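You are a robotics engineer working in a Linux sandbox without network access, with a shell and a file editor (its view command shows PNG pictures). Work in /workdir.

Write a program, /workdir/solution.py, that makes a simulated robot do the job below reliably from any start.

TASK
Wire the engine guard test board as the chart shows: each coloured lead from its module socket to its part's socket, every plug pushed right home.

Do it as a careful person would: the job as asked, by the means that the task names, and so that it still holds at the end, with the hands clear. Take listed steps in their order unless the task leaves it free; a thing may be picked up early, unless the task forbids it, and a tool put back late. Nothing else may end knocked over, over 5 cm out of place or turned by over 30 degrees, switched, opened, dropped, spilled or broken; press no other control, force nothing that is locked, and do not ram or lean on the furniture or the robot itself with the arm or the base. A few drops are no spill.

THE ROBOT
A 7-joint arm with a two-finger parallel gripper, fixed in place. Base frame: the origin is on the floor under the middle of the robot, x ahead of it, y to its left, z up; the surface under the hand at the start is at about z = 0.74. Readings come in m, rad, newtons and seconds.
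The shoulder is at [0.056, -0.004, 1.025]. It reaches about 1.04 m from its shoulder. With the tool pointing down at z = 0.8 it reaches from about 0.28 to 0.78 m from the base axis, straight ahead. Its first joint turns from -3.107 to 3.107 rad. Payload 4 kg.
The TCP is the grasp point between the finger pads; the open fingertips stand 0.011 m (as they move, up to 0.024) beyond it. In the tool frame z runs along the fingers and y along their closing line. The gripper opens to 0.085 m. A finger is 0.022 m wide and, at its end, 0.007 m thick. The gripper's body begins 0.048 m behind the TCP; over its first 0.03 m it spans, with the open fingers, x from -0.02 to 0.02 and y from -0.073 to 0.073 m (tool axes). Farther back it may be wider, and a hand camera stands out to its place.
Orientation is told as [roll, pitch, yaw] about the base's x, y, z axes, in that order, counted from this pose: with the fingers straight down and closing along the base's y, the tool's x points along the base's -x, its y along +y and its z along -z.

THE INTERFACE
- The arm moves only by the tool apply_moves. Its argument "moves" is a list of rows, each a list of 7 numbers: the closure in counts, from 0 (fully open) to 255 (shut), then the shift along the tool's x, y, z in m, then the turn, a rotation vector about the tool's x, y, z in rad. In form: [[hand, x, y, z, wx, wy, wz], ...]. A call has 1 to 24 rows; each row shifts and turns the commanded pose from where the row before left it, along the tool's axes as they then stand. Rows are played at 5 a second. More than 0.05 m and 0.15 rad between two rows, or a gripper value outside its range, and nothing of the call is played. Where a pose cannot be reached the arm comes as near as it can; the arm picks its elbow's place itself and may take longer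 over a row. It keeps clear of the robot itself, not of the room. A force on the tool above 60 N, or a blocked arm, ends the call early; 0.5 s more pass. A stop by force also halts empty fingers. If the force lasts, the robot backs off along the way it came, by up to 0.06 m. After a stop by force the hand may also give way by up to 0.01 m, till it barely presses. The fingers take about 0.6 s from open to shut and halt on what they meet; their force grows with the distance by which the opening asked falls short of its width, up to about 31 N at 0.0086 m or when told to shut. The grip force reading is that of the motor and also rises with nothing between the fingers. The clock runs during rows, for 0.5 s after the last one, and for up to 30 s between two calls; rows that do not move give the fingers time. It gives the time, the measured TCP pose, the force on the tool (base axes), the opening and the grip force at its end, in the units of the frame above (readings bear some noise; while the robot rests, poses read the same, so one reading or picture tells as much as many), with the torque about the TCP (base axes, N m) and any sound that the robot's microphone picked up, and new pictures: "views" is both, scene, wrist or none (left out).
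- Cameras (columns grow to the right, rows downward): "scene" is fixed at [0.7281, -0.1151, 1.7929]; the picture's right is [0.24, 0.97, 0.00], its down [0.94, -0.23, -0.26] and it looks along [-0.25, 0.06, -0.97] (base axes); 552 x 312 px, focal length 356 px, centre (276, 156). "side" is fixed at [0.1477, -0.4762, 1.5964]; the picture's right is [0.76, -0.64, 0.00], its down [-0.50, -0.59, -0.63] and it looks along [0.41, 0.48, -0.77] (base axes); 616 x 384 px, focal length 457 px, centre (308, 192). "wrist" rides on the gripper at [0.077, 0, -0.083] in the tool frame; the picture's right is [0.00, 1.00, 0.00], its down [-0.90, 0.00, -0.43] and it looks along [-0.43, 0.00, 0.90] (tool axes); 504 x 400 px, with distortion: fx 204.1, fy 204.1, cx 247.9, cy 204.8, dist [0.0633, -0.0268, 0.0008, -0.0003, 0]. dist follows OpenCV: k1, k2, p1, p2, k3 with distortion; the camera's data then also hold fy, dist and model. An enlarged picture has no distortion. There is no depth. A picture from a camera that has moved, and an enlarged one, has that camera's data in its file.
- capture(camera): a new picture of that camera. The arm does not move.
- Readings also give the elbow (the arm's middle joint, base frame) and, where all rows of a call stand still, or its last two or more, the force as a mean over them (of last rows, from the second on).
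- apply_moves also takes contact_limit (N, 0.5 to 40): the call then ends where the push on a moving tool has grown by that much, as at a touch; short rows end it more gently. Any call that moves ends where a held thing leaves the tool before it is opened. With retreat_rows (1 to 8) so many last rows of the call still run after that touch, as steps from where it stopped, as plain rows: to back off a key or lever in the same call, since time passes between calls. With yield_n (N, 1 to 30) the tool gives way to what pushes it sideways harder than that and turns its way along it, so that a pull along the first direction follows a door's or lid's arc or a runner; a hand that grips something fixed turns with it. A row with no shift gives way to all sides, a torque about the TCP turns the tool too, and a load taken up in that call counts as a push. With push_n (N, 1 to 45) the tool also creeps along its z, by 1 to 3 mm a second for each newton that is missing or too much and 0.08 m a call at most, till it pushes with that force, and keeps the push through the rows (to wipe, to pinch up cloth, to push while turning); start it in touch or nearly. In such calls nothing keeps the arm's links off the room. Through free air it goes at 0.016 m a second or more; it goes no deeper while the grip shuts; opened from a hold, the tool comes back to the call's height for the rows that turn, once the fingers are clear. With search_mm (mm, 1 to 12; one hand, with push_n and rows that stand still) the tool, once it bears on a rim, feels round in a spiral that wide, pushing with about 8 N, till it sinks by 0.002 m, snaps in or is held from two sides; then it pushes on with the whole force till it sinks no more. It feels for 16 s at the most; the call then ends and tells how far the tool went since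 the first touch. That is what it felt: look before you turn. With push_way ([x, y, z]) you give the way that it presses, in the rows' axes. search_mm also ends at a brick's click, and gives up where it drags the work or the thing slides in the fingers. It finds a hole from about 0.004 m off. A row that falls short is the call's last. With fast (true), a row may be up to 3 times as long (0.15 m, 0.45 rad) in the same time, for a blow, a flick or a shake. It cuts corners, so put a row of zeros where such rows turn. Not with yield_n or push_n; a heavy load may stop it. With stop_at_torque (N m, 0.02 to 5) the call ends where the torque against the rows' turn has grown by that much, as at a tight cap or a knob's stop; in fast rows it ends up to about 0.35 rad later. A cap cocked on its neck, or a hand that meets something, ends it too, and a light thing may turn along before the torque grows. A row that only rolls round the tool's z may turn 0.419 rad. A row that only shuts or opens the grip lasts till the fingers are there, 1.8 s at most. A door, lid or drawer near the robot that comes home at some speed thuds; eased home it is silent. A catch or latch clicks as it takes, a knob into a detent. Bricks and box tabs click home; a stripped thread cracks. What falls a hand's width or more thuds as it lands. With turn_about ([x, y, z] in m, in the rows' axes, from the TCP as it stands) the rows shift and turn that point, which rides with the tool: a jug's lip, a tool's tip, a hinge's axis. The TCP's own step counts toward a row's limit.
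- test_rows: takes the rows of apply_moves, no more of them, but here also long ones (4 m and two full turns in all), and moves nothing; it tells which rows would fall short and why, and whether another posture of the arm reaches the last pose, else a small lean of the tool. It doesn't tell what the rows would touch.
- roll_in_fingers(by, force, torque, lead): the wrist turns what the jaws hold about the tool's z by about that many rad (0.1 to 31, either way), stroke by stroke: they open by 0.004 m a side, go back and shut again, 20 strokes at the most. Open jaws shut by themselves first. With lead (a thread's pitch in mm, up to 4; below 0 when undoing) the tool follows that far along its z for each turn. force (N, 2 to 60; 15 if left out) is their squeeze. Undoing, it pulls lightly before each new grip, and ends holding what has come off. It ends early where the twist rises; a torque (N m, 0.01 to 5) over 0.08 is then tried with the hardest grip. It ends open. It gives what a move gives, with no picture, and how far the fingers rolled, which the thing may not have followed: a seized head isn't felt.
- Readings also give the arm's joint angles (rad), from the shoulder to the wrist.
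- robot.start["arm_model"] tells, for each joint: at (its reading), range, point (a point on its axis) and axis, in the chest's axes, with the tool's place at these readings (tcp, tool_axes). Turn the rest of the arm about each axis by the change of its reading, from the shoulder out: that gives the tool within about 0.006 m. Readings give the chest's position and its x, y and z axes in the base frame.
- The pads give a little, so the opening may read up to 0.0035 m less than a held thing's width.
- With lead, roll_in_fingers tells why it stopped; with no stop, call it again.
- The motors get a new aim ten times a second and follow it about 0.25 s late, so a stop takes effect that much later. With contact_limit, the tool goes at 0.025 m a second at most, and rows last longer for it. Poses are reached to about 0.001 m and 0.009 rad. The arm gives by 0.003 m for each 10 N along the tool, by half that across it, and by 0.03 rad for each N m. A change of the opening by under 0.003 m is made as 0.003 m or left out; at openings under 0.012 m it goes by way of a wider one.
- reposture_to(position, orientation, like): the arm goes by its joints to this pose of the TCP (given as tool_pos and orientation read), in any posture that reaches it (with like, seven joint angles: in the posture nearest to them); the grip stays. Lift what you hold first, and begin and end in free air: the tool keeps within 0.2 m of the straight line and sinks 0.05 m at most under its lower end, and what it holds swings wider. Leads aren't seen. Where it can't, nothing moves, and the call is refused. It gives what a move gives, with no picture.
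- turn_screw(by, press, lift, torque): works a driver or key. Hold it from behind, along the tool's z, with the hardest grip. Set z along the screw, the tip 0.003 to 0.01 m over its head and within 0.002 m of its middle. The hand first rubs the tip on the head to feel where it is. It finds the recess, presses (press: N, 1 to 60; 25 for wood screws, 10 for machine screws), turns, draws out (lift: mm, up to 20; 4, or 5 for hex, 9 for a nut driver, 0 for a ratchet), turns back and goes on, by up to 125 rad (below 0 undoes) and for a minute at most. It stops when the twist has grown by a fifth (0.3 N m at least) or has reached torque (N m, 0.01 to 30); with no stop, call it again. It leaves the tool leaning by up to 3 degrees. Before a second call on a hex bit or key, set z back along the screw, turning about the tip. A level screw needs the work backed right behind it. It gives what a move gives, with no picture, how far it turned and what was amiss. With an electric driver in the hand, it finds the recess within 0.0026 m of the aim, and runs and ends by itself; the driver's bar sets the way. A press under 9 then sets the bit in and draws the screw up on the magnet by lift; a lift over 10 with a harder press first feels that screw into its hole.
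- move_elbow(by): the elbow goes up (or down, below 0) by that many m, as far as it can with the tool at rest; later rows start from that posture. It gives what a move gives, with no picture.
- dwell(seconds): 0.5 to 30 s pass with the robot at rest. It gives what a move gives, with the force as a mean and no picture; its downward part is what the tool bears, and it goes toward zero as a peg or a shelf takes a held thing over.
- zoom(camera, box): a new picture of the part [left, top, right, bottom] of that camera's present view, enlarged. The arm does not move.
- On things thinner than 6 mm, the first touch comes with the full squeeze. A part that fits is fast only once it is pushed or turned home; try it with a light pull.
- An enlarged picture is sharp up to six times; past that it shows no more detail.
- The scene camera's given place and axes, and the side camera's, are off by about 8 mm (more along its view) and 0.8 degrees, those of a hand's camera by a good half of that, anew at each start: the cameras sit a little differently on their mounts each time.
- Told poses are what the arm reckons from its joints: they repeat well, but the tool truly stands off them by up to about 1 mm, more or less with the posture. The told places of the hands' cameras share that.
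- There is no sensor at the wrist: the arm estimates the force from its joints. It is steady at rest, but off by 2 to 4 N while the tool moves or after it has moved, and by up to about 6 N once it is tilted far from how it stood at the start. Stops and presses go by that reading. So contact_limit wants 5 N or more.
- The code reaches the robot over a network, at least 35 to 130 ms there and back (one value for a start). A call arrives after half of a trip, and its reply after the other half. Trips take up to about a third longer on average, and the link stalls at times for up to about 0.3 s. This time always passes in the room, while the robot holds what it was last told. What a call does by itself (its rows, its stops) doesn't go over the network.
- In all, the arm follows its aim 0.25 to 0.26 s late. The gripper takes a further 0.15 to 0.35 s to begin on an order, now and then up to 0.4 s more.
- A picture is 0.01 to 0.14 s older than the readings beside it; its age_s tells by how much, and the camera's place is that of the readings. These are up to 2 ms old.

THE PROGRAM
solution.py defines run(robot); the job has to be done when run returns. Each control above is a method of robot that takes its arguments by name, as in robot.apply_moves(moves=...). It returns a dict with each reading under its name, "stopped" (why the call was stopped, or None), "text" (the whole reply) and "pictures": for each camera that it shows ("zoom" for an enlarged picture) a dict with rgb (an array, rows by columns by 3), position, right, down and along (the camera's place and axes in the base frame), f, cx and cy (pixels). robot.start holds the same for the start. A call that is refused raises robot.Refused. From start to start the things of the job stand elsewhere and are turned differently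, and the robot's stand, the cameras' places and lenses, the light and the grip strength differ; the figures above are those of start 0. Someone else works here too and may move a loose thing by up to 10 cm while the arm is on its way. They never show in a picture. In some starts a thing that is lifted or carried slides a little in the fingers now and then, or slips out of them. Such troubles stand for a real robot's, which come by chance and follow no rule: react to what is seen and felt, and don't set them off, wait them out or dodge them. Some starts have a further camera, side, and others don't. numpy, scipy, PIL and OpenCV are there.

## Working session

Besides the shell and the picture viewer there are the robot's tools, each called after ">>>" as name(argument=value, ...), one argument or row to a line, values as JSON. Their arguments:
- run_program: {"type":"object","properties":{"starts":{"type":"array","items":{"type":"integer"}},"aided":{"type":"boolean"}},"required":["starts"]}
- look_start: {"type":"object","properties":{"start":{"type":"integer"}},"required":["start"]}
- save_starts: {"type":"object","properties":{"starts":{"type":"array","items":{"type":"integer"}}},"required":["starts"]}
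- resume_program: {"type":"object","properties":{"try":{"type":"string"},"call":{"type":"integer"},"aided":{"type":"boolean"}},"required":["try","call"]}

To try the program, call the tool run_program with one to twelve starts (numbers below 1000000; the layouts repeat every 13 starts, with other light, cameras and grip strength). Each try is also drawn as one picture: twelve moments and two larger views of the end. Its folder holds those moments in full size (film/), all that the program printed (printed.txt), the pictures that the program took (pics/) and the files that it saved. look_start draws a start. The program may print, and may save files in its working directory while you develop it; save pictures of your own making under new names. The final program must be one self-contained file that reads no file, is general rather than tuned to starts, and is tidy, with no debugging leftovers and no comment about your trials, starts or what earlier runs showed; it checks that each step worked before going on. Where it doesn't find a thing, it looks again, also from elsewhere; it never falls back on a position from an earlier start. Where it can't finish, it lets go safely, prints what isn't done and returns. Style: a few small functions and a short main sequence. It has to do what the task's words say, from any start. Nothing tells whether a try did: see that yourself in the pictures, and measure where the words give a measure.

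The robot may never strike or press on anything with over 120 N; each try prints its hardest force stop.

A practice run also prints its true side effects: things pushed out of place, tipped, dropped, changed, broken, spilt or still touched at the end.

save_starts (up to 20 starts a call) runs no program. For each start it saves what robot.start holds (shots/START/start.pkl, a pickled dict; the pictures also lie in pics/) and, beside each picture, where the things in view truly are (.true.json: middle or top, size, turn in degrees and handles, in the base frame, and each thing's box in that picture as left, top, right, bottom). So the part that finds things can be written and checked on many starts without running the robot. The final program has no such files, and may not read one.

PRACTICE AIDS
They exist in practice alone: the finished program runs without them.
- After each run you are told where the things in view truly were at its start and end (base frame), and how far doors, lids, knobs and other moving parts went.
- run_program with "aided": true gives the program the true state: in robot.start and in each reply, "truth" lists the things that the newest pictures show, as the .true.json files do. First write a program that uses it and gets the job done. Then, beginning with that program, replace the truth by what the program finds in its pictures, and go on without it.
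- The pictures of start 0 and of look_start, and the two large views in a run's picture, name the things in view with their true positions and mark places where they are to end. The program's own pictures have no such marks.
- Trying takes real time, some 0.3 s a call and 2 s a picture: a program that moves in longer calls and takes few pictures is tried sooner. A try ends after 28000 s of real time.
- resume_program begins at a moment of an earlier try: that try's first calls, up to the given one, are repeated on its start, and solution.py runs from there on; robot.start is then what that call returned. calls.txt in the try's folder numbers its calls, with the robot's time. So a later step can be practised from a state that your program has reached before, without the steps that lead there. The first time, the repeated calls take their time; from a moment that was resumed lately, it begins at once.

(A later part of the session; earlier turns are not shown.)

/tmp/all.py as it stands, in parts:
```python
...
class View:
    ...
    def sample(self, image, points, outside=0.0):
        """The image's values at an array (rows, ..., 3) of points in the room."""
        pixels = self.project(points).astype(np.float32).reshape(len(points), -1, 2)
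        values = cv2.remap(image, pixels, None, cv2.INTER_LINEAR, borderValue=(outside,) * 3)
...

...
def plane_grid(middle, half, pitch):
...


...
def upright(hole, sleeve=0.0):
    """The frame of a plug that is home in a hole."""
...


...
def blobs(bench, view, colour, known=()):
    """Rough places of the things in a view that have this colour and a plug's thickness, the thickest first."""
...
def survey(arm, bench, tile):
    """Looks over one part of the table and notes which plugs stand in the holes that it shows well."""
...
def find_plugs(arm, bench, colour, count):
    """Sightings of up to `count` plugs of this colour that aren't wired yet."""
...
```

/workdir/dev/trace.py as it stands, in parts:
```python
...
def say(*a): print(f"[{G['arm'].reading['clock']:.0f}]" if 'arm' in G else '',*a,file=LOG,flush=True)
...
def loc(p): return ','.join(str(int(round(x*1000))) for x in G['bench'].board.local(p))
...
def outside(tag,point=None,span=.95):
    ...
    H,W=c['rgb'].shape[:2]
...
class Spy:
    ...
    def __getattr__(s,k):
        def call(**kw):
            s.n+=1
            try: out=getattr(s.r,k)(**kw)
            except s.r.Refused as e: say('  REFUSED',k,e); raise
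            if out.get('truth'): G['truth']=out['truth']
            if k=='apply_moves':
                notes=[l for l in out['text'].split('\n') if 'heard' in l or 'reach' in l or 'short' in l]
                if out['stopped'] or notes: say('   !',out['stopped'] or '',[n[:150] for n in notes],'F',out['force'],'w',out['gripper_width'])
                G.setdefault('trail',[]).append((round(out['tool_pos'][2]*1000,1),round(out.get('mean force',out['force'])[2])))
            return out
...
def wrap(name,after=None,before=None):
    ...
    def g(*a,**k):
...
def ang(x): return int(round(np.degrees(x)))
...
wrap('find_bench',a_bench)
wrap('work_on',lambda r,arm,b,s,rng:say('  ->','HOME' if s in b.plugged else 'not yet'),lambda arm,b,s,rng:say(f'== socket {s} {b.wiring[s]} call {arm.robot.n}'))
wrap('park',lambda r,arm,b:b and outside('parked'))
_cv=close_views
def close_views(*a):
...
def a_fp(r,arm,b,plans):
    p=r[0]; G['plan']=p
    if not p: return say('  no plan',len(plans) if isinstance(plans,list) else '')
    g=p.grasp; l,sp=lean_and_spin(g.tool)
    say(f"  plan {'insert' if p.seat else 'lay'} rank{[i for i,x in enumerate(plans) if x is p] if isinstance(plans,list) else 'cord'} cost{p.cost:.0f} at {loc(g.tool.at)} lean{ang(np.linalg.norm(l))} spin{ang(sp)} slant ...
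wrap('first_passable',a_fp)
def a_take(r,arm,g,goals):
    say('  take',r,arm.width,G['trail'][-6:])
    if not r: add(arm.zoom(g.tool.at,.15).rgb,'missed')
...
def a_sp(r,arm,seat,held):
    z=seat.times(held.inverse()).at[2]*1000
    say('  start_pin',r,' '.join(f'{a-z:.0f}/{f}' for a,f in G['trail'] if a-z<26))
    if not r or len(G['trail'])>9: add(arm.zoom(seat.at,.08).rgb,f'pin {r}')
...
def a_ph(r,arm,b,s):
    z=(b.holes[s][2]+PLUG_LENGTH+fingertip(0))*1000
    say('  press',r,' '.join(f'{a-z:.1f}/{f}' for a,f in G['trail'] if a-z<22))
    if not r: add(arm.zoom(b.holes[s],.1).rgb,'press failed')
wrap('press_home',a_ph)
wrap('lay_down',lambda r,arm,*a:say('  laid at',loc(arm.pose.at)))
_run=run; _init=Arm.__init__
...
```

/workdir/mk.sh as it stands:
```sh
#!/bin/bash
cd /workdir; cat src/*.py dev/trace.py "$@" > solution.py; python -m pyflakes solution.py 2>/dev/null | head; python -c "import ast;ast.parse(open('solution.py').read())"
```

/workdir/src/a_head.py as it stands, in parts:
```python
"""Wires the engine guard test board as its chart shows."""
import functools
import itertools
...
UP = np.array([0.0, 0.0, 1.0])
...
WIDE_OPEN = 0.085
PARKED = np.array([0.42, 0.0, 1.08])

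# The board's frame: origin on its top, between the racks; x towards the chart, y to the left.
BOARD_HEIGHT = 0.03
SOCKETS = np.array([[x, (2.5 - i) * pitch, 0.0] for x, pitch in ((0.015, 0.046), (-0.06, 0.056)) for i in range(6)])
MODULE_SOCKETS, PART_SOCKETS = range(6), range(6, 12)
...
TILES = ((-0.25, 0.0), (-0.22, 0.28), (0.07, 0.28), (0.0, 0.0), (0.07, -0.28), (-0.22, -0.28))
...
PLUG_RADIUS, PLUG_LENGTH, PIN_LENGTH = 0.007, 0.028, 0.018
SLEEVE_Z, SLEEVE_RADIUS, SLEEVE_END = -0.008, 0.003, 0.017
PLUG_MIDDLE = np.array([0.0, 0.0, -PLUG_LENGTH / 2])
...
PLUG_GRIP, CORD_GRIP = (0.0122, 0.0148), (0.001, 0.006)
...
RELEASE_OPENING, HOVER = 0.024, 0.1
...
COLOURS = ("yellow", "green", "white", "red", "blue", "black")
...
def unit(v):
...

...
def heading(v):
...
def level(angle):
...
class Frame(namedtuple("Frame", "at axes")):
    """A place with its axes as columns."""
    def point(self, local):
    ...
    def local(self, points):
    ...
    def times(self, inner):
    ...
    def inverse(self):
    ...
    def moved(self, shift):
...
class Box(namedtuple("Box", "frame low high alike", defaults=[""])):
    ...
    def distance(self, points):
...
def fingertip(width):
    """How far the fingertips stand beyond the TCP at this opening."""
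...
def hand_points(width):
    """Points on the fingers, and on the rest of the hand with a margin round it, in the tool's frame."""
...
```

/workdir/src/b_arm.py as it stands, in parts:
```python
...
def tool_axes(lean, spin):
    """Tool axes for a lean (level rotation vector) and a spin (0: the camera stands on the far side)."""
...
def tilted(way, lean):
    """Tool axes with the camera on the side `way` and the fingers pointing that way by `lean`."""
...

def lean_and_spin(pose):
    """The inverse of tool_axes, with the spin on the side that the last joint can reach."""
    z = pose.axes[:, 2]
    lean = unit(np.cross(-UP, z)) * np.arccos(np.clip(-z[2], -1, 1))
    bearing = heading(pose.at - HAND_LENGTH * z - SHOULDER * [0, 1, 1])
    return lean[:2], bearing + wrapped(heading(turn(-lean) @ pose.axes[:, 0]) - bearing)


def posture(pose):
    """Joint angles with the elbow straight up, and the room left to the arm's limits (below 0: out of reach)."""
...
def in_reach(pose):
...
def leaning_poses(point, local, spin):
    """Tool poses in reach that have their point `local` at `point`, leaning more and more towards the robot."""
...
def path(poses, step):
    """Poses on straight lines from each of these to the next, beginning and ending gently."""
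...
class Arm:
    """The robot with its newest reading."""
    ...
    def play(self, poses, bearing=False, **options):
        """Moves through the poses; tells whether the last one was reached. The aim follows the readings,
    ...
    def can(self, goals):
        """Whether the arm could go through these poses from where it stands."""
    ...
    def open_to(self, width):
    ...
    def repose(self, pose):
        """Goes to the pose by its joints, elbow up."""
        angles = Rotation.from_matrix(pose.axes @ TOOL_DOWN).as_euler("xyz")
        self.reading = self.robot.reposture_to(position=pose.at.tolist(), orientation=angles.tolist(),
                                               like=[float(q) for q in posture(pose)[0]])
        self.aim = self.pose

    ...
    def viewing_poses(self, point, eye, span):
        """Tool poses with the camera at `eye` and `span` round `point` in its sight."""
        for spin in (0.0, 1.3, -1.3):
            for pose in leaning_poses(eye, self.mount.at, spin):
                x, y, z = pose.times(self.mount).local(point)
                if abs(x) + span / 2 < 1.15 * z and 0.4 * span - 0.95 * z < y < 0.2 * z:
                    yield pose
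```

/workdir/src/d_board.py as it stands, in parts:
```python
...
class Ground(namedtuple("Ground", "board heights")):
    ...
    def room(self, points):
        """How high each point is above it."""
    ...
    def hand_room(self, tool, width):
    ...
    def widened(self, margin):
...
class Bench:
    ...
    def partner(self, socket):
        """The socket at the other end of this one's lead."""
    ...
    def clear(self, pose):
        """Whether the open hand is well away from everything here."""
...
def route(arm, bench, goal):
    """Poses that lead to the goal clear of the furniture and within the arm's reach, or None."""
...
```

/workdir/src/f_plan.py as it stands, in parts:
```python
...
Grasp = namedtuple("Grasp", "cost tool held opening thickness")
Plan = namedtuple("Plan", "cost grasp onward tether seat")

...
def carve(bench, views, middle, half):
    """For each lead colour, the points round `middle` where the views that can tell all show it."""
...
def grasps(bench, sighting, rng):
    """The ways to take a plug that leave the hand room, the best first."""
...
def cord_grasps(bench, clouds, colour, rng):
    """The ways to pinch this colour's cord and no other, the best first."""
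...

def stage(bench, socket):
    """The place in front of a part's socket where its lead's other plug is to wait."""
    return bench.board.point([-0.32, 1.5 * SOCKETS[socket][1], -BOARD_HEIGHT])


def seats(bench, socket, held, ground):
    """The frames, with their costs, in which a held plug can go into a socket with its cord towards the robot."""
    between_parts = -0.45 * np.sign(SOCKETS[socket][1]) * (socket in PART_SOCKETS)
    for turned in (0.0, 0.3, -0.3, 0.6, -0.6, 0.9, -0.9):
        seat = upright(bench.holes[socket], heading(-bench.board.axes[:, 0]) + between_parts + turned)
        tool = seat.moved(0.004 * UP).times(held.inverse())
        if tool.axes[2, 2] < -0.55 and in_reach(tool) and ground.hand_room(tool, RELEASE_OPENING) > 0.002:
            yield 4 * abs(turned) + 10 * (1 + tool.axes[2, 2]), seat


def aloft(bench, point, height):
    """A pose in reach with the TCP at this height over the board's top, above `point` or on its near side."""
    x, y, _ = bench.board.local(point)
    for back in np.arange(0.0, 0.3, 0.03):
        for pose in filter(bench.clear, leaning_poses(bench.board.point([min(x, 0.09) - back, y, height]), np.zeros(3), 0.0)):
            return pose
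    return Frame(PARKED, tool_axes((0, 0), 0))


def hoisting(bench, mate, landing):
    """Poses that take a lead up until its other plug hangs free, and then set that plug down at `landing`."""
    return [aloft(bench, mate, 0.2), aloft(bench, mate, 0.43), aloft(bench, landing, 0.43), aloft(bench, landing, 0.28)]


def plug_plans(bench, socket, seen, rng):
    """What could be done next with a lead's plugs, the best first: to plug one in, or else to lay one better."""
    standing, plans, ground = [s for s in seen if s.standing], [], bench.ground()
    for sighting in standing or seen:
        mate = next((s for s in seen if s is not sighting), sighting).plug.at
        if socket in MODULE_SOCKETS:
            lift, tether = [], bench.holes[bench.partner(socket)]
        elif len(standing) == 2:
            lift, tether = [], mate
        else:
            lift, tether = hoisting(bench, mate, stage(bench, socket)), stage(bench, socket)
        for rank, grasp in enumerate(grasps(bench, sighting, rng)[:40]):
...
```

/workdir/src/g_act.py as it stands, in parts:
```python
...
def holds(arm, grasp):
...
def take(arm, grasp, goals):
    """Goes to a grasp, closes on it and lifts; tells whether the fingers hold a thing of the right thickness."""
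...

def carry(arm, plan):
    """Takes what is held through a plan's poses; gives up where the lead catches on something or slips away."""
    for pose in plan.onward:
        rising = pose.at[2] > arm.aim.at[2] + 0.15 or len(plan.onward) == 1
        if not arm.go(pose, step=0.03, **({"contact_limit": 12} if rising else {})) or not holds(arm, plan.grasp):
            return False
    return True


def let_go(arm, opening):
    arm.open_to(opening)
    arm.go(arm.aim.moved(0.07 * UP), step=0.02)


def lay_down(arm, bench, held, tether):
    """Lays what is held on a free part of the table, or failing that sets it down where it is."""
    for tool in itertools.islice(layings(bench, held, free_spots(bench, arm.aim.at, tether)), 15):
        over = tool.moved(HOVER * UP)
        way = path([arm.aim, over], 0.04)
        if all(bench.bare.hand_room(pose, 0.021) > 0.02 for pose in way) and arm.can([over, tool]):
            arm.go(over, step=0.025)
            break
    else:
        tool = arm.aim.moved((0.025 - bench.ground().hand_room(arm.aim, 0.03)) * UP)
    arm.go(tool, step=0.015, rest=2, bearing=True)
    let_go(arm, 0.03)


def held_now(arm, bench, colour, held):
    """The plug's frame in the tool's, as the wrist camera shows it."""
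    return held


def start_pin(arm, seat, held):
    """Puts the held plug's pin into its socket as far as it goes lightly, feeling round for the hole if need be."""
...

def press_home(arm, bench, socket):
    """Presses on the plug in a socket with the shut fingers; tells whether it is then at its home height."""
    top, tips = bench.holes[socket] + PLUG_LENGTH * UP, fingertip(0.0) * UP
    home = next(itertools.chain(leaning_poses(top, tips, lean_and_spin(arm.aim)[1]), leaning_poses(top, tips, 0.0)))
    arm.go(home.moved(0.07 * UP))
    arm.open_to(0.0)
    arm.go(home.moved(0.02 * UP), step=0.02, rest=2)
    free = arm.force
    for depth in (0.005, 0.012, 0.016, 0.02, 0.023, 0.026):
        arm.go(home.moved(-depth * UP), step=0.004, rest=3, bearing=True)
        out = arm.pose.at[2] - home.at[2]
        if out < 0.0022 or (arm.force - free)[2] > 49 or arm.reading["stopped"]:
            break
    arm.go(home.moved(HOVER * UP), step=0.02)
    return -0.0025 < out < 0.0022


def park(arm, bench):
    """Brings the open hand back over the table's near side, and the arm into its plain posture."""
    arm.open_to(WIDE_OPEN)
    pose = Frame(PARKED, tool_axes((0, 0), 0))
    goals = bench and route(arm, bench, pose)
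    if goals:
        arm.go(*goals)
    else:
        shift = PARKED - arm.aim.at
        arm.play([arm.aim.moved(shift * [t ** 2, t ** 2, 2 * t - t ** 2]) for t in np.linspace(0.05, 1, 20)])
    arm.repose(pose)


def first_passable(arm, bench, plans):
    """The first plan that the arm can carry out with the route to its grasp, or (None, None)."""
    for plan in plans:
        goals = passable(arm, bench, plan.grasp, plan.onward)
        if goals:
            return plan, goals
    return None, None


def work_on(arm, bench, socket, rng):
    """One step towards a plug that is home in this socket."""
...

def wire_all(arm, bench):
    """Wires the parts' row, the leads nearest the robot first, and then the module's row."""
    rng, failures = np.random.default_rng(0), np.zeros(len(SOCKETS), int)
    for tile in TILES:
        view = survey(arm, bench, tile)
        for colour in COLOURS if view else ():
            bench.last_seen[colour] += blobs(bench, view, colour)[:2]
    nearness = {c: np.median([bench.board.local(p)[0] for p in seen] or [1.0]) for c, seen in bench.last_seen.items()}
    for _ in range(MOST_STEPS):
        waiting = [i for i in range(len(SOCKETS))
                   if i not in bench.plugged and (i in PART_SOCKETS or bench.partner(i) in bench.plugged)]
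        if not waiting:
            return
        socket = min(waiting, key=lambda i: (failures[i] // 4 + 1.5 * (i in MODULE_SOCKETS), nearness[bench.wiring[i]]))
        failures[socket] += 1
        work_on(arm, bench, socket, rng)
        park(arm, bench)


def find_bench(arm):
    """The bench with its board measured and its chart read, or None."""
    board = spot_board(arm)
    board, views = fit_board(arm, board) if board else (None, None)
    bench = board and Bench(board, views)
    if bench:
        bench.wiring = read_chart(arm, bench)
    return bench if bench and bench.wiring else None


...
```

```bash
cd /workdir; export OMP_NUM_THREADS=1 OPENBLAS_NUM_THREADS=1; python - <<'E'
s=open('src/f_plan.py').read()
s=s.replace('"cost grasp onward tether seat"','"cost grasp onward end tether seat"')
s=s[:s.index("def stage(")]+'''def stage(bench, socket):
    """The place in front of a part's socket where its lead's other plug is to wait."""
    return bench.board.point([-0.31, 1.6 * SOCKETS[socket][1], -BOARD_HEIGHT])


def lane(bench, socket):
    """Points along the way from a part's socket to its waiting place."""
    return np.linspace(stage(bench, socket), bench.holes[socket], 6)[:4]


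def seats(bench, socket, held, ground):
    """The frames, with their costs, in which a held plug can go into a socket with its cord towards the robot."""
    between_parts = -0.4 * np.sign(SOCKETS[socket][1]) * (socket in PART_SOCKETS)
    for turned in (0.0, 0.3, -0.3, 0.6, -0.6, 0.9, -0.9):
        seat = upright(bench.holes[socket], heading(-bench.board.axes[:, 0]) + between_parts + turned)
        tool = seat.moved(0.004 * UP).times(held.inverse())
        if tool.axes[2, 2] < -0.55 and in_reach(tool) and ground.hand_room(tool, RELEASE_OPENING) > 0.002:
            yield 4 * abs(turned) + 10 * (1 + tool.axes[2, 2]), seat


def free_spots(bench, near, tether):
    """Places on the open table that leave a cord from `tether` nearly straight, and what speaks against each."""
    spots = bench.board.point(plane_grid(np.array([-0.11, 0.0, -BOARD_HEIGHT]), (0.23, 0.41), 0.02).reshape(-1, 3))
    slack = 0.27 - np.linalg.norm(spots - tether, axis=1)
    good = (bench.bare.widened(0.045).room(spots) > -0.001) & (slack > 0) & (slack < 0.17)
    spots, costs = spots[good], slack[good] + 0.2 * np.linalg.norm(spots[good] - near, axis=1)
    for socket in bench.plugged:
        if bench.partner(socket) not in bench.plugged and np.linalg.norm(bench.holes[socket] - tether) > 0.01:
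            costs += 3 * np.clip(0.06 - np.linalg.norm(spots[:, None] - lane(bench, socket), axis=-1).min(1), 0, 1)
    around = spots[:, None] + plane_grid(np.zeros(3), (0.04, 0.04), 0.003).reshape(-1, 3)
    clutter = [view.sample(np.max(list(masks.values()), 0), around).mean(1) for view, masks in bench.tiles.values()]
    return spots, costs + np.max(clutter, 0)


def layings(bench, held, near, tether):
    """Tool poses that lay a held plug on the table, the best first: with its sleeve towards `tether`,
    so that the cord lets it lie, and turned so that it can be taken again for plugging in."""
    slant = np.arctan2(held.axes[0, 2], held.axes[2, 2])
    side, ground = 1 if slant > -0.1 else -1, bench.ground()
    spots, costs = free_spots(bench, near, tether)
    pins = np.arange(0, 2 * np.pi, np.pi / 9)
    turns = np.array([tilted(pin + (side < 0) * np.pi, np.clip(side * np.pi / 2 - slant, -0.65, 0.85)) for pin in pins])
    costs = costs[:, None] - 0.25 * unit(tether - spots) @ (turns @ held.axes[:, 0]).T
    ends = held.point([[0, 0, PIN_LENGTH], [0, 0, 0], [0, 0, -PLUG_LENGTH], [SLEEVE_END, 0, SLEEVE_Z]])
    lowest = min(np.min(hand_points(2 * PLUG_RADIUS)[0] @ turns[0, 2]), np.min(ends @ turns[0, 2] - [0.002, 0.007, 0.007, 0.005]))
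    for i, j in zip(*np.unravel_index(np.argsort(costs, axis=None), costs.shape)):
        tool = Frame(spots[i] - turns[j] @ held.point(PLUG_MIDDLE) * [1, 1, 0] + (0.002 - lowest) * UP, turns[j])
        poses = [Frame(spots[i] + 0.025 * UP, tilted(pins[j] + off, 0.93)) for off in (-0.35, 0.35)] + [tool]
        if all(map(in_reach, poses)) and all(ground.hand_room(pose, 0.03) > 0 for pose in poses):
            yield tool


def aloft(bench, point, height, like=None):
    """A pose in reach with the TCP at this height over the board's top, above `point` or on its near side;
    where it can be, turned like another."""
    x, y, _ = bench.board.local(point)
    lean, spin = lean_and_spin(like) if like else (np.zeros(2), 0.0)
    for back in np.arange(0.0, 0.3, 0.03):
        at = bench.board.point([min(x, 0.09) - back, y, height])
        for pose in itertools.chain((Frame(at, tool_axes(lean * share, spin)) for share in (1, 0.5)),
                                    leaning_poses(at, np.zeros(3), spin)):
            if posture(pose)[1] > 0.05 and bench.clear(pose):
                return pose
    return PARKED


def hoisting(bench, mate, landing, end):
    """Poses that take a lead up until its other plug hangs free, and then set that plug down at `landing`."""
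    return [aloft(bench, mate, 0.2), aloft(bench, mate, 0.42), aloft(bench, landing, 0.42, end), aloft(bench, landing, 0.27, end)]


def plug_plans(bench, socket, seen, rng):
    """What could be done next with a lead's plugs, the best first: to plug one in, or else to lay one better."""
    standing, ground, options = [s for s in seen if s.standing], bench.ground(), []
    tether = bench.holes[bench.partner(socket)] if socket in MODULE_SOCKETS else stage(bench, socket)
    for sighting in standing or seen:
        mate = next((s for s in seen if s is not sighting), sighting).plug.at
        for rank, grasp in enumerate(grasps(bench, sighting, rng)[:40]):
            options += [(grasp.cost + 30, grasp, mate, None)] * (rank < 5)
            for cost, seat in itertools.islice(seats(bench, socket, grasp.held, ground), 2 * (len(standing) < 2)):
                options.append((grasp.cost + cost, grasp, mate, seat))
    for cost, grasp, mate, seat in sorted(options, key=lambda option: option[0]):
        tether = mate if len(standing) == 2 else tether
        for end in [seat.times(grasp.held.inverse())] if seat else itertools.islice(layings(bench, grasp.held, grasp.tool.at, tether), 3):
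            if socket in MODULE_SOCKETS or len(standing) == 2:
                lift = [end.moved(HOVER * UP)]
            else:
                lift = hoisting(bench, mate, tether, end)
            yield Plan(cost, grasp, lift + [end.moved(0.065 * UP)], end, tether, seat)


def cord_plans(arm, bench, socket, rng):
    """Plans to lift a lead by its cord, near where its plugs were seen, and to lay it on the open table."""
    colour, landing = bench.wiring[socket], stage(bench, socket)
    for place in sorted(bench.last_seen[colour], key=np.linalg.norm)[:3]:
        middle = np.r_[place[:2] + 0.04 * unit((place - bench.board.at)[:2]), bench.table_z + 0.04]
        views = close_views(arm, bench, middle, 0.26, 0.28)
        for grasp in cord_grasps(bench, carve(bench, views, middle, 0.1), colour, rng)[:8] if len(views) > 1 else ():
            for end in itertools.islice(layings(bench, grasp.held, landing, landing), 1):
                onward = hoisting(bench, grasp.tool.at, landing, end) + [end.moved(0.065 * UP)]
                yield Plan(grasp.cost, grasp, onward, end, landing, None)


def first_passable(arm, bench, plans):
    """The first plan that the arm can carry out clear of the furniture, with the route to its grasp; or two Nones."""
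    for plan in plans:
        over = plan.grasp.tool.moved(HOVER * UP)
        if all(bench.bare.hand_room(pose, 0.03) > 0.02 for pose in path([over, *plan.onward], 0.04)):
            goals = route(arm, bench, over)
            if goals and arm.can([*goals, plan.grasp.tool, over, *plan.onward, plan.end]):
                return plan, goals
    return None, None


'''
open('src/f_plan.py','w').write(s)

s=open('src/g_act.py').read()
a=s.index("def carry("); b=s.index("def held_now(")
s=s[:a]+'''def carry(arm, plan):
    """Takes what is held through a plan's poses; gives up where the lead catches on something or slips away."""
    for pose in plan.onward:
        may_tauten = pose.at[2] > arm.aim.at[2] + 0.15 or len(plan.onward) == 2
        if not arm.go(pose, step=0.03, **({"contact_limit": 12} if may_tauten else {})) or not holds(arm, plan.grasp):
            return False
    return True


def let_go(arm, opening):
    arm.open_to(opening)
    arm.go(arm.aim.moved(0.07 * UP), step=0.02)


def set_down(arm, tool):
    arm.go(tool, step=0.015, rest=2, bearing=True)
    let_go(arm, 0.03)


def lay_aside(arm, bench, held, tether):
    """Lays what is held on a free part of the table, or failing that sets it down where it is."""
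    for tool in itertools.islice(layings(bench, held, arm.aim.at, tether), 15):
        over = tool.moved(HOVER * UP)
        if all(bench.bare.hand_room(pose, 0.03) > 0.02 for pose in path([arm.aim, over], 0.04)) and arm.can([over, tool]):
            arm.go(over, step=0.025)
            return set_down(arm, tool)
    set_down(arm, arm.aim.moved((0.025 - bench.ground().hand_room(arm.aim, 0.03)) * UP))


'''+s[b:]
a=s.index("def press_home("); b=s.index("def wire_all(")
s=s[:a]+'''def press_home(arm, bench, socket):
    """Presses on the plug in a socket with the shut fingers, keeping off sideways forces, which would jam it.
    Tells whether it is then at its home height."""
    top, tips = bench.holes[socket] + PLUG_LENGTH * UP, fingertip(0.0) * UP
    home = next(itertools.chain(leaning_poses(top, tips, lean_and_spin(arm.aim)[1]), leaning_poses(top, tips, 0.0)))
    arm.go(home.moved(0.07 * UP))
    arm.open_to(0.0)
    arm.go(home.moved(0.02 * UP), step=0.02, rest=2)
    free, shift = arm.force, -0.004 * UP
    for step in range(16):
        arm.go(home.moved(shift + 0.0007 * level(2.4 * step) * (step > 5)), step=0.004, rest=2, bearing=True)
        gap, push = arm.pose.at - home.at, arm.force - free
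        if gap[2] < 0.0015 or arm.reading["stopped"] or (gap[2] > 0.012 and push[2] > 25):
            break
        shift += (0.00015 * push - 0.6 * gap) * [1, 1, 0] - 0.0025 * UP * (push[2] < 47)
    arm.go(home.moved(HOVER * UP), step=0.02)
    return -0.002 < gap[2] < 0.0015


def park(arm, bench):
    """Brings the open hand back over the table's near side, and the arm into its plain posture."""
    arm.open_to(WIDE_OPEN)
    goals = bench and route(arm, bench, PARKED)
    if not (goals and arm.go(*goals)):
        shift = PARKED.at - arm.aim.at
        arm.play([arm.aim.moved(shift * [t ** 2, t ** 2, 2 * t - t ** 2]) for t in np.linspace(0.05, 1, 20)])
    arm.repose(PARKED)


def plug_in(arm, bench, socket, plan):
    """Puts the held plug into its socket and presses it home; where it doesn't go in, it is laid aside."""
    colour = bench.wiring[socket]
    held = held_now(arm, bench, colour, plan.grasp.held)
    if not start_pin(arm, plan.seat, held):
        arm.go(arm.aim.moved(HOVER * UP), step=0.02)
        return lay_aside(arm, bench, held, plan.tether)
    let_go(arm, RELEASE_OPENING)
    if press_home(arm, bench, socket):
        bench.plugged[socket] = plan.seat
    else:
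        bench.unseated[colour] = [plan.seat.point(PLUG_MIDDLE)]


def work_on(arm, bench, socket, rng):
    """One step towards a plug that is home in this socket."""
    colour = bench.wiring[socket]
    seen = find_plugs(arm, bench, colour, 1 if socket in MODULE_SOCKETS else 2)
    park(arm, bench)
    plan, goals = first_passable(arm, bench, plug_plans(bench, socket, seen, rng))
    if not plan and socket in MODULE_SOCKETS:
        bench.unseated[colour] = [bench.plugged.pop(bench.partner(socket)).point(PLUG_MIDDLE)]
    elif not plan:
        plan, goals = first_passable(arm, bench, cord_plans(arm, bench, socket, rng))
    if not plan or not take(arm, plan.grasp, goals):
        return
    if not carry(arm, plan):
        if arm.width > CORD_GRIP[0]:
            lay_aside(arm, bench, plan.grasp.held, plan.tether)
    elif plan.seat:
        plug_in(arm, bench, socket, plan)
    else:
        set_down(arm, plan.end)
    bench.racked = {hole: c for hole, c in bench.racked.items() if c != colour}
    bench.last_seen[colour] = [plan.tether] + [arm.aim.at] * (socket not in bench.plugged)


def next_socket(bench, steps):
    """The socket to work on: the parts' row first, leads near the robot first, but none on top of another lead;
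    sockets that have taken many steps wait."""
    def rank(socket):
        colour = bench.wiring[socket]
        nearness = min([bench.board.local(place)[0] for place in bench.last_seen[colour]], default=1.0)
        loose = [place for i in PART_SOCKETS if i not in bench.plugged and i != socket for place in bench.last_seen[bench.wiring[i]]]
        covers = socket in PART_SOCKETS and any(np.linalg.norm(lane(bench, socket) - place, axis=1).min() < 0.08 for place in loose)
        return steps[socket] // 4 + 1.5 * (socket in MODULE_SOCKETS), nearness + 0.1 * covers

    return min((i for i in range(len(SOCKETS)) if i not in bench.plugged
                and (i in PART_SOCKETS or bench.partner(i) in bench.plugged)), key=rank)


'''+s[b:]
a=s.index("def wire_all("); b=s.index("def find_bench(")
s=s[:a]+'''def wire_all(arm, bench):
    rng, steps = np.random.default_rng(0), np.zeros(len(SOCKETS), int)
    for tile in TILES:
        view = survey(arm, bench, tile)
        for colour in COLOURS if view else ():
            bench.last_seen[colour] += [p for p in blobs(bench, view, colour)[:2] if bench.fixtures[0].distance(p) > 0.013]
    while len(bench.plugged) < len(SOCKETS) and steps.sum() < MOST_STEPS:
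        socket = next_socket(bench, steps)
        steps[socket] += 1
        work_on(arm, bench, socket, rng)
        park(arm, bench)


'''+s[b:]
open('src/g_act.py','w').write(s)

s=open('src/a_head.py').read()
s=s.replace("PARKED = np.array([0.42, 0.0, 1.08])\n","")
open('src/a_head.py','w').write(s)
s=open('src/b_arm.py').read()
s=s.replace('''def lean_and_spin(pose):''','''PARKED = Frame(np.array([0.53, 0.0, 1.03]), tilted(0.0, 0.6))


def lean_and_spin(pose):''')
s=s.replace('''        self.reading = self.robot.reposture_to(position=pose.at.tolist(), orientation=angles.tolist(),
                                               like=[float(q) for q in posture(pose)[0]])
''','''        with contextlib.suppress(self.robot.Refused):
            self.reading = self.robot.reposture_to(position=pose.at.tolist(), orientation=angles.tolist(),
                                                   like=[float(q) for q in posture(pose)[0]])
''')
s=s.replace("for spin in (0.0, 1.3, -1.3):","for spin in (0.0, 1.3, -1.3, 2.2, -2.2):")
open('src/b_arm.py','w').write(s)
s=open('src/a_head.py').read()
s=s.replace("import functools","import contextlib\nimport functools")
open('src/a_head.py','w').write(s)
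s=open('dev/trace.py').read()
s=s.replace("wrap('park',lambda r,arm,b:b and outside('parked'))\n","")
s=s.replace("lambda r,arm,b,s,rng:say('  ->','HOME' if s in b.plugged else 'not yet')","lambda r,arm,b,s,rng:(say('  ->','HOME' if s in b.plugged else 'not yet'),outside(f'after {s} {b.wiring[s]}'))")
s=s.replace("wrap('lay_down',lambda r,arm,*a:say('  laid at',loc(arm.pose.at)))","wrap('set_down',lambda r,arm,t:say('  laid at',loc(t.at),'pin',ang(heading(t.axes@G['plan'].grasp.held.axes[:,2])),'slv',ang(heading(t.axes@G['plan'].grasp.held.axes[:,0]))))")
s=s.replace("""rank{[i for i,x in enumerate(plans) if x is p] if isinstance(plans,list) else 'cord'}""","{'cord'*(g.thickness==CORD_GRIP)}")
s=s.replace("say('  no plan',len(plans) if isinstance(plans,list) else '')","say('  no plan')")
s=s.replace("out.get('mean force',out['force'])[2])))","out.get('mean force',out['force'])[2]),round(float(np.hypot(*out['force'][:2])))))")
s=s.replace("' '.join(f'{a-z:.0f}/{f}' for a,f in G['trail'] if a-z<26)","' '.join(f'{a-z:.0f}/{f}' for a,f,_ in G['trail'] if a-z<26)")
s=s.replace("' '.join(f'{a-z:.1f}/{f}' for a,f in G['trail'] if a-z<22)","' '.join(f'{a-z:.1f}/{f}/{l}' for a,f,l in G['trail'] if a-z<22)")
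s=s.replace("say('  take',r,arm.width,G['trail'][-6:])","say('  take',r,arm.width,'' if r else G['trail'][-6:])")
open('dev/trace.py','w').write(s)
E
cat > /tmp/few.py <<'E'

MOST_STEPS=8
_go=Arm.go
def go(self,*goals,**k):
    r=_go(self,*goals,**k)
    if k.get('step')==.03 and self.aim.at[2]>1.0:
        self.robot.capture(camera='scene'); c=G['bench'].wiring[G['socket']]
        say('    hang',loc(self.pose.at),[loc(np.array(t['centre'])) for t in G['truth'] if c in t['name'] and 'plug' in t['name']])
    return r
Arm.go=go
wrap('work_on',None,lambda arm,b,s,rng:G.update(socket=s))
E
./mk.sh /tmp/few.py
```

```text
(no output)
```

>>> run_program(
  starts=[1,3,6,9],
  aided=true,
)

```text
start 1: the program ran to its end; ended at 970 s after 598 calls; force stops 1, the hardest at 60 N; side effects: none; picture: runs/015_start1/film.png
truly, at the start (base frame, m): green test lead middle [0.427, 0.249, 0.751]; green test plug middle [0.371, 0.213, 0.746], turned -48.0 degrees; green test plug middle [0.436, 0.191, 0.747], turned 98.0 degrees; black test lead middle [0.59, 0.282, 0.786]; black test plug middle [0.579, 0.232, 0.746], turned 90.0 degrees; black test plug middle [0.645, 0.233, 0.747], turned 87.0 degrees; blue test lead middle [0.714, 0.366, 0.749]; blue test plug middle [0.673, 0.277, 0.77], turned 90.0 degrees; blue test plug middle [0.756, 0.309, 0.747], turned 46.0 degrees; yellow test lead middle [0.486, -0.25, 0.748]; yellow test plug middle [0.422, -0.157, 0.747], turned -59.0 degrees; yellow test plug middle [0.547, -0.197, 0.77], turned -90.0 degrees; red test lead middle [0.632, -0.242, 0.762]; red test plug middle [0.589, -0.197, 0.77], turned -90.0 degrees; red test plug middle [0.645, -0.161, 0.747], turned -119.0 degrees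; white test lead middle [0.694, -0.275, 0.752]
truly, at the end (base frame, m): green test lead middle [0.429, 0.125, 0.785]; green test plug middle [0.325, 0.104, 0.752], turned -86.0 degrees; green test plug middle [0.545, 0.07, 0.775], turned 157.0 degrees; black test lead middle [0.465, -0.341, 0.761]; black test plug middle [0.395, -0.255, 0.752], turned -28.0 degrees; black test plug middle [0.558, -0.336, 0.757], turned -45.0 degrees; blue test lead middle [0.413, -0.05, 0.777]; blue test plug middle [0.545, 0.01, 0.775], turned -158.0 degrees; blue test plug middle [0.29, -0.026, 0.75], turned -72.0 degrees; yellow test lead middle [0.411, 0.228, 0.764]; yellow test plug middle [0.293, 0.296, 0.747], turned -14.0 degrees; yellow test plug middle [0.545, 0.182, 0.775], turned 155.0 degrees; red test lead middle [0.406, -0.075, 0.771]; red test plug middle [0.545, -0.046, 0.775], turned -159.0 degrees; red test plug middle [0.293, -0.119, 0.746], turned -15.0 degrees; white test lead middle [0.426, 0.171, 0.758]
Not done: the yellow lead isn't home in its module socket.
Not done: the green lead isn't home in its module socket.
Not done: the white lead isn't home in its module socket.
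Not done: the red lead isn't home in its module socket.
Not done: the blue lead isn't home in its module socket.
Not done: the black lead isn't home in its module socket.
Not done: the black lead isn't home in its part socket.
plugged 5 clock 969.8

start 3: the program ran to its end; ended at 987 s after 628 calls; force stops 0; side effects: none; picture: runs/015_start3/film.png
truly, at the start (base frame, m): green test lead middle [0.541, 0.238, 0.749]; green test plug middle [0.466, 0.188, 0.746], turned 17.0 degrees; green test plug middle [0.535, 0.159, 0.77], turned 57.0 degrees; black test lead middle [0.611, 0.197, 0.766]; black test plug middle [0.597, 0.142, 0.747], turned -94.0 degrees; black test plug middle [0.63, 0.14, 0.75], turned 105.0 degrees; blue test lead middle [0.696, 0.137, 0.787]; blue test plug middle [0.71, 0.138, 0.746], turned -71.0 degrees; blue test plug middle [0.759, 0.126, 0.746], turned 146.0 degrees; yellow test lead middle [0.524, -0.389, 0.748]; yellow test plug middle [0.451, -0.334, 0.747], turned -73.0 degrees; yellow test plug middle [0.547, -0.297, 0.77], turned -91.0 degrees; red test lead middle [0.574, -0.327, 0.761]; red test plug middle [0.564, -0.264, 0.746], turned 107.0 degrees; red test plug middle [0.631, -0.297, 0.77], turned -90.0 degrees; white test lead middle [0.687, -0.391, 0.748]
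truly, at the end (base frame, m): green test lead middle [0.409, 0.013, 0.768]; green test plug middle [0.275, 0.0, 0.747], turned -27.0 degrees; green test plug middle [0.545, -0.03, 0.775], turned 158.0 degrees; black test lead middle [0.587, -0.227, 0.781]; black test plug middle [0.518, -0.236, 0.779], turned -147.0 degrees; black test plug middle [0.553, -0.204, 0.775], turned -52.0 degrees; blue test lead middle [0.383, -0.305, 0.756]; blue test plug middle [0.32, -0.369, 0.752], turned -170.0 degrees; blue test plug middle [0.353, -0.196, 0.746], turned -59.0 degrees; yellow test lead middle [0.405, 0.103, 0.763]; yellow test plug middle [0.287, 0.177, 0.747], turned -48.0 degrees; yellow test plug middle [0.545, 0.083, 0.775], turned 155.0 degrees; red test lead middle [0.411, -0.207, 0.762]; red test plug middle [0.299, -0.194, 0.746], turned -124.0 degrees; red test plug middle [0.545, -0.146, 0.775], turned -157.0 degrees; white test lead middle [0.429, 0.099, 0.759]
Not done: the yellow lead isn't home in its module socket.
Not done: the green lead isn't home in its module socket.
Not done: the white lead isn't home in its module socket.
Not done: the red lead isn't home in its module socket.
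Not done: the blue lead isn't home in its module socket.
Not done: the black lead isn't home in its module socket.
Not done: the blue lead isn't home in its part socket.
plugged 5 clock 986.7

start 6: the program ran to its end; ended at 952 s after 603 calls; force stops 1, the hardest at 60 N; side effects: none; picture: runs/015_start6/film.png
truly, at the start (base frame, m): green test lead middle [0.398, -0.063, 0.748]; green test plug middle [0.331, -0.011, 0.746], turned -94.0 degrees; green test plug middle [0.404, 0.026, 0.747], turned -74.0 degrees; black test lead middle [0.61, 0.206, 0.752]; black test plug middle [0.589, 0.127, 0.77], turned 90.0 degrees; black test plug middle [0.631, 0.127, 0.77], turned 90.0 degrees; blue test lead middle [0.694, 0.206, 0.752]; blue test plug middle [0.673, 0.127, 0.77], turned 90.0 degrees; blue test plug middle [0.715, 0.127, 0.77], turned 90.0 degrees; yellow test lead middle [0.538, -0.379, 0.759]; yellow test plug middle [0.441, -0.358, 0.747], turned 17.0 degrees; yellow test plug middle [0.552, -0.307, 0.747], turned -102.0 degrees; red test lead middle [0.628, -0.372, 0.762]; red test plug middle [0.589, -0.347, 0.77], turned -90.0 degrees; red test plug middle [0.626, -0.311, 0.746], turned 81.0 degrees; white test lead middle [0.678, -0.368, 0.76]
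truly, at the end (base frame, m): green test lead middle [0.403, -0.091, 0.775]; green test plug middle [0.545, -0.08, 0.775], turned 158.0 degrees; green test plug middle [0.27, -0.065, 0.746], turned -27.0 degrees; black test lead middle [0.61, 0.206, 0.752]; black test plug middle [0.589, 0.127, 0.77], turned 90.0 degrees; black test plug middle [0.631, 0.127, 0.77], turned 90.0 degrees; blue test lead middle [0.694, 0.206, 0.752]; blue test plug middle [0.673, 0.127, 0.77], turned 90.0 degrees; blue test plug middle [0.715, 0.127, 0.77], turned 90.0 degrees; yellow test lead middle [0.43, 0.026, 0.76]; yellow test plug middle [0.316, 0.093, 0.749], turned 6.0 degrees; yellow test plug middle [0.545, 0.032, 0.775], turned 158.0 degrees; red test lead middle [0.411, -0.24, 0.776]; red test plug middle [0.545, -0.196, 0.775], turned -155.0 degrees; red test plug middle [0.322, -0.293, 0.749], turned -142.0 degrees; white test lead middle [0.417, -0.002, 0.777]
Not done: the yellow lead isn't home in its module socket.
Not done: the green lead isn't home in its module socket.
Not done: the white lead isn't home in its module socket.
Not done: the red lead isn't home in its module socket.
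Not done: the blue lead isn't home in its module socket.
Not done: the black lead isn't home in its module socket.
Not done: the blue lead isn't home in its part socket.
Not done: the black lead isn't home in its part socket.
plugged 4 clock 952.0

start 9: the program ran to its end; ended at 989 s after 606 calls; force stops 0; side effects: none; picture: runs/015_start9/film.png
truly, at the start (base frame, m): green test lead middle [0.477, 0.113, 0.777]; green test plug middle [0.426, 0.105, 0.746], turned -83.0 degrees; green test plug middle [0.549, 0.134, 0.746], turned 108.0 degrees; black test lead middle [0.597, 0.217, 0.761]; black test plug middle [0.608, 0.142, 0.747], turned 64.0 degrees; black test plug middle [0.631, 0.177, 0.77], turned 90.0 degrees; blue test lead middle [0.735, 0.155, 0.774]; blue test plug middle [0.669, 0.139, 0.752], turned 79.0 degrees; blue test plug middle [0.748, 0.254, 0.747], turned -85.0 degrees; yellow test lead middle [0.425, -0.216, 0.744]; yellow test plug middle [0.373, -0.232, 0.746], turned -136.0 degrees; yellow test plug middle [0.408, -0.157, 0.748], turned 75.0 degrees; red test lead middle [0.61, -0.376, 0.752]; red test plug middle [0.589, -0.297, 0.77], turned -90.0 degrees; red test plug middle [0.631, -0.297, 0.77], turned -90.0 degrees; white test lead middle [0.73, -0.324, 0.766]
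truly, at the end (base frame, m): green test lead middle [0.421, -0.03, 0.769]; green test plug middle [0.301, -0.014, 0.747], turned -71.0 degrees; green test plug middle [0.545, -0.03, 0.775], turned 158.0 degrees; black test lead middle [0.409, -0.253, 0.776]; black test plug middle [0.304, -0.312, 0.746], turned -17.0 degrees; black test plug middle [0.545, -0.202, 0.775], turned -157.0 degrees; blue test lead middle [0.735, 0.155, 0.774]; blue test plug middle [0.669, 0.139, 0.752], turned 79.0 degrees; blue test plug middle [0.748, 0.254, 0.747], turned -85.0 degrees; yellow test lead middle [0.44, 0.074, 0.761]; yellow test plug middle [0.316, 0.11, 0.747], turned 21.0 degrees; yellow test plug middle [0.545, 0.082, 0.775], turned 159.0 degrees; red test lead middle [0.424, -0.205, 0.759]; red test plug middle [0.288, -0.207, 0.748], turned -7.0 degrees; red test plug middle [0.545, -0.146, 0.775], turned -159.0 degrees; white test lead middle [0.421, 0.109, 0.767]
Not done: the yellow lead isn't home in its module socket.
Not done: the green lead isn't home in its module socket.
Not done: the white lead isn't home in its module socket.
Not done: the red lead isn't home in its module socket.
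Not done: the blue lead isn't home in its module socket.
Not done: the black lead isn't home in its module socket.
Not done: the blue lead isn't home in its part socket.
plugged 5 clock 989.1
```

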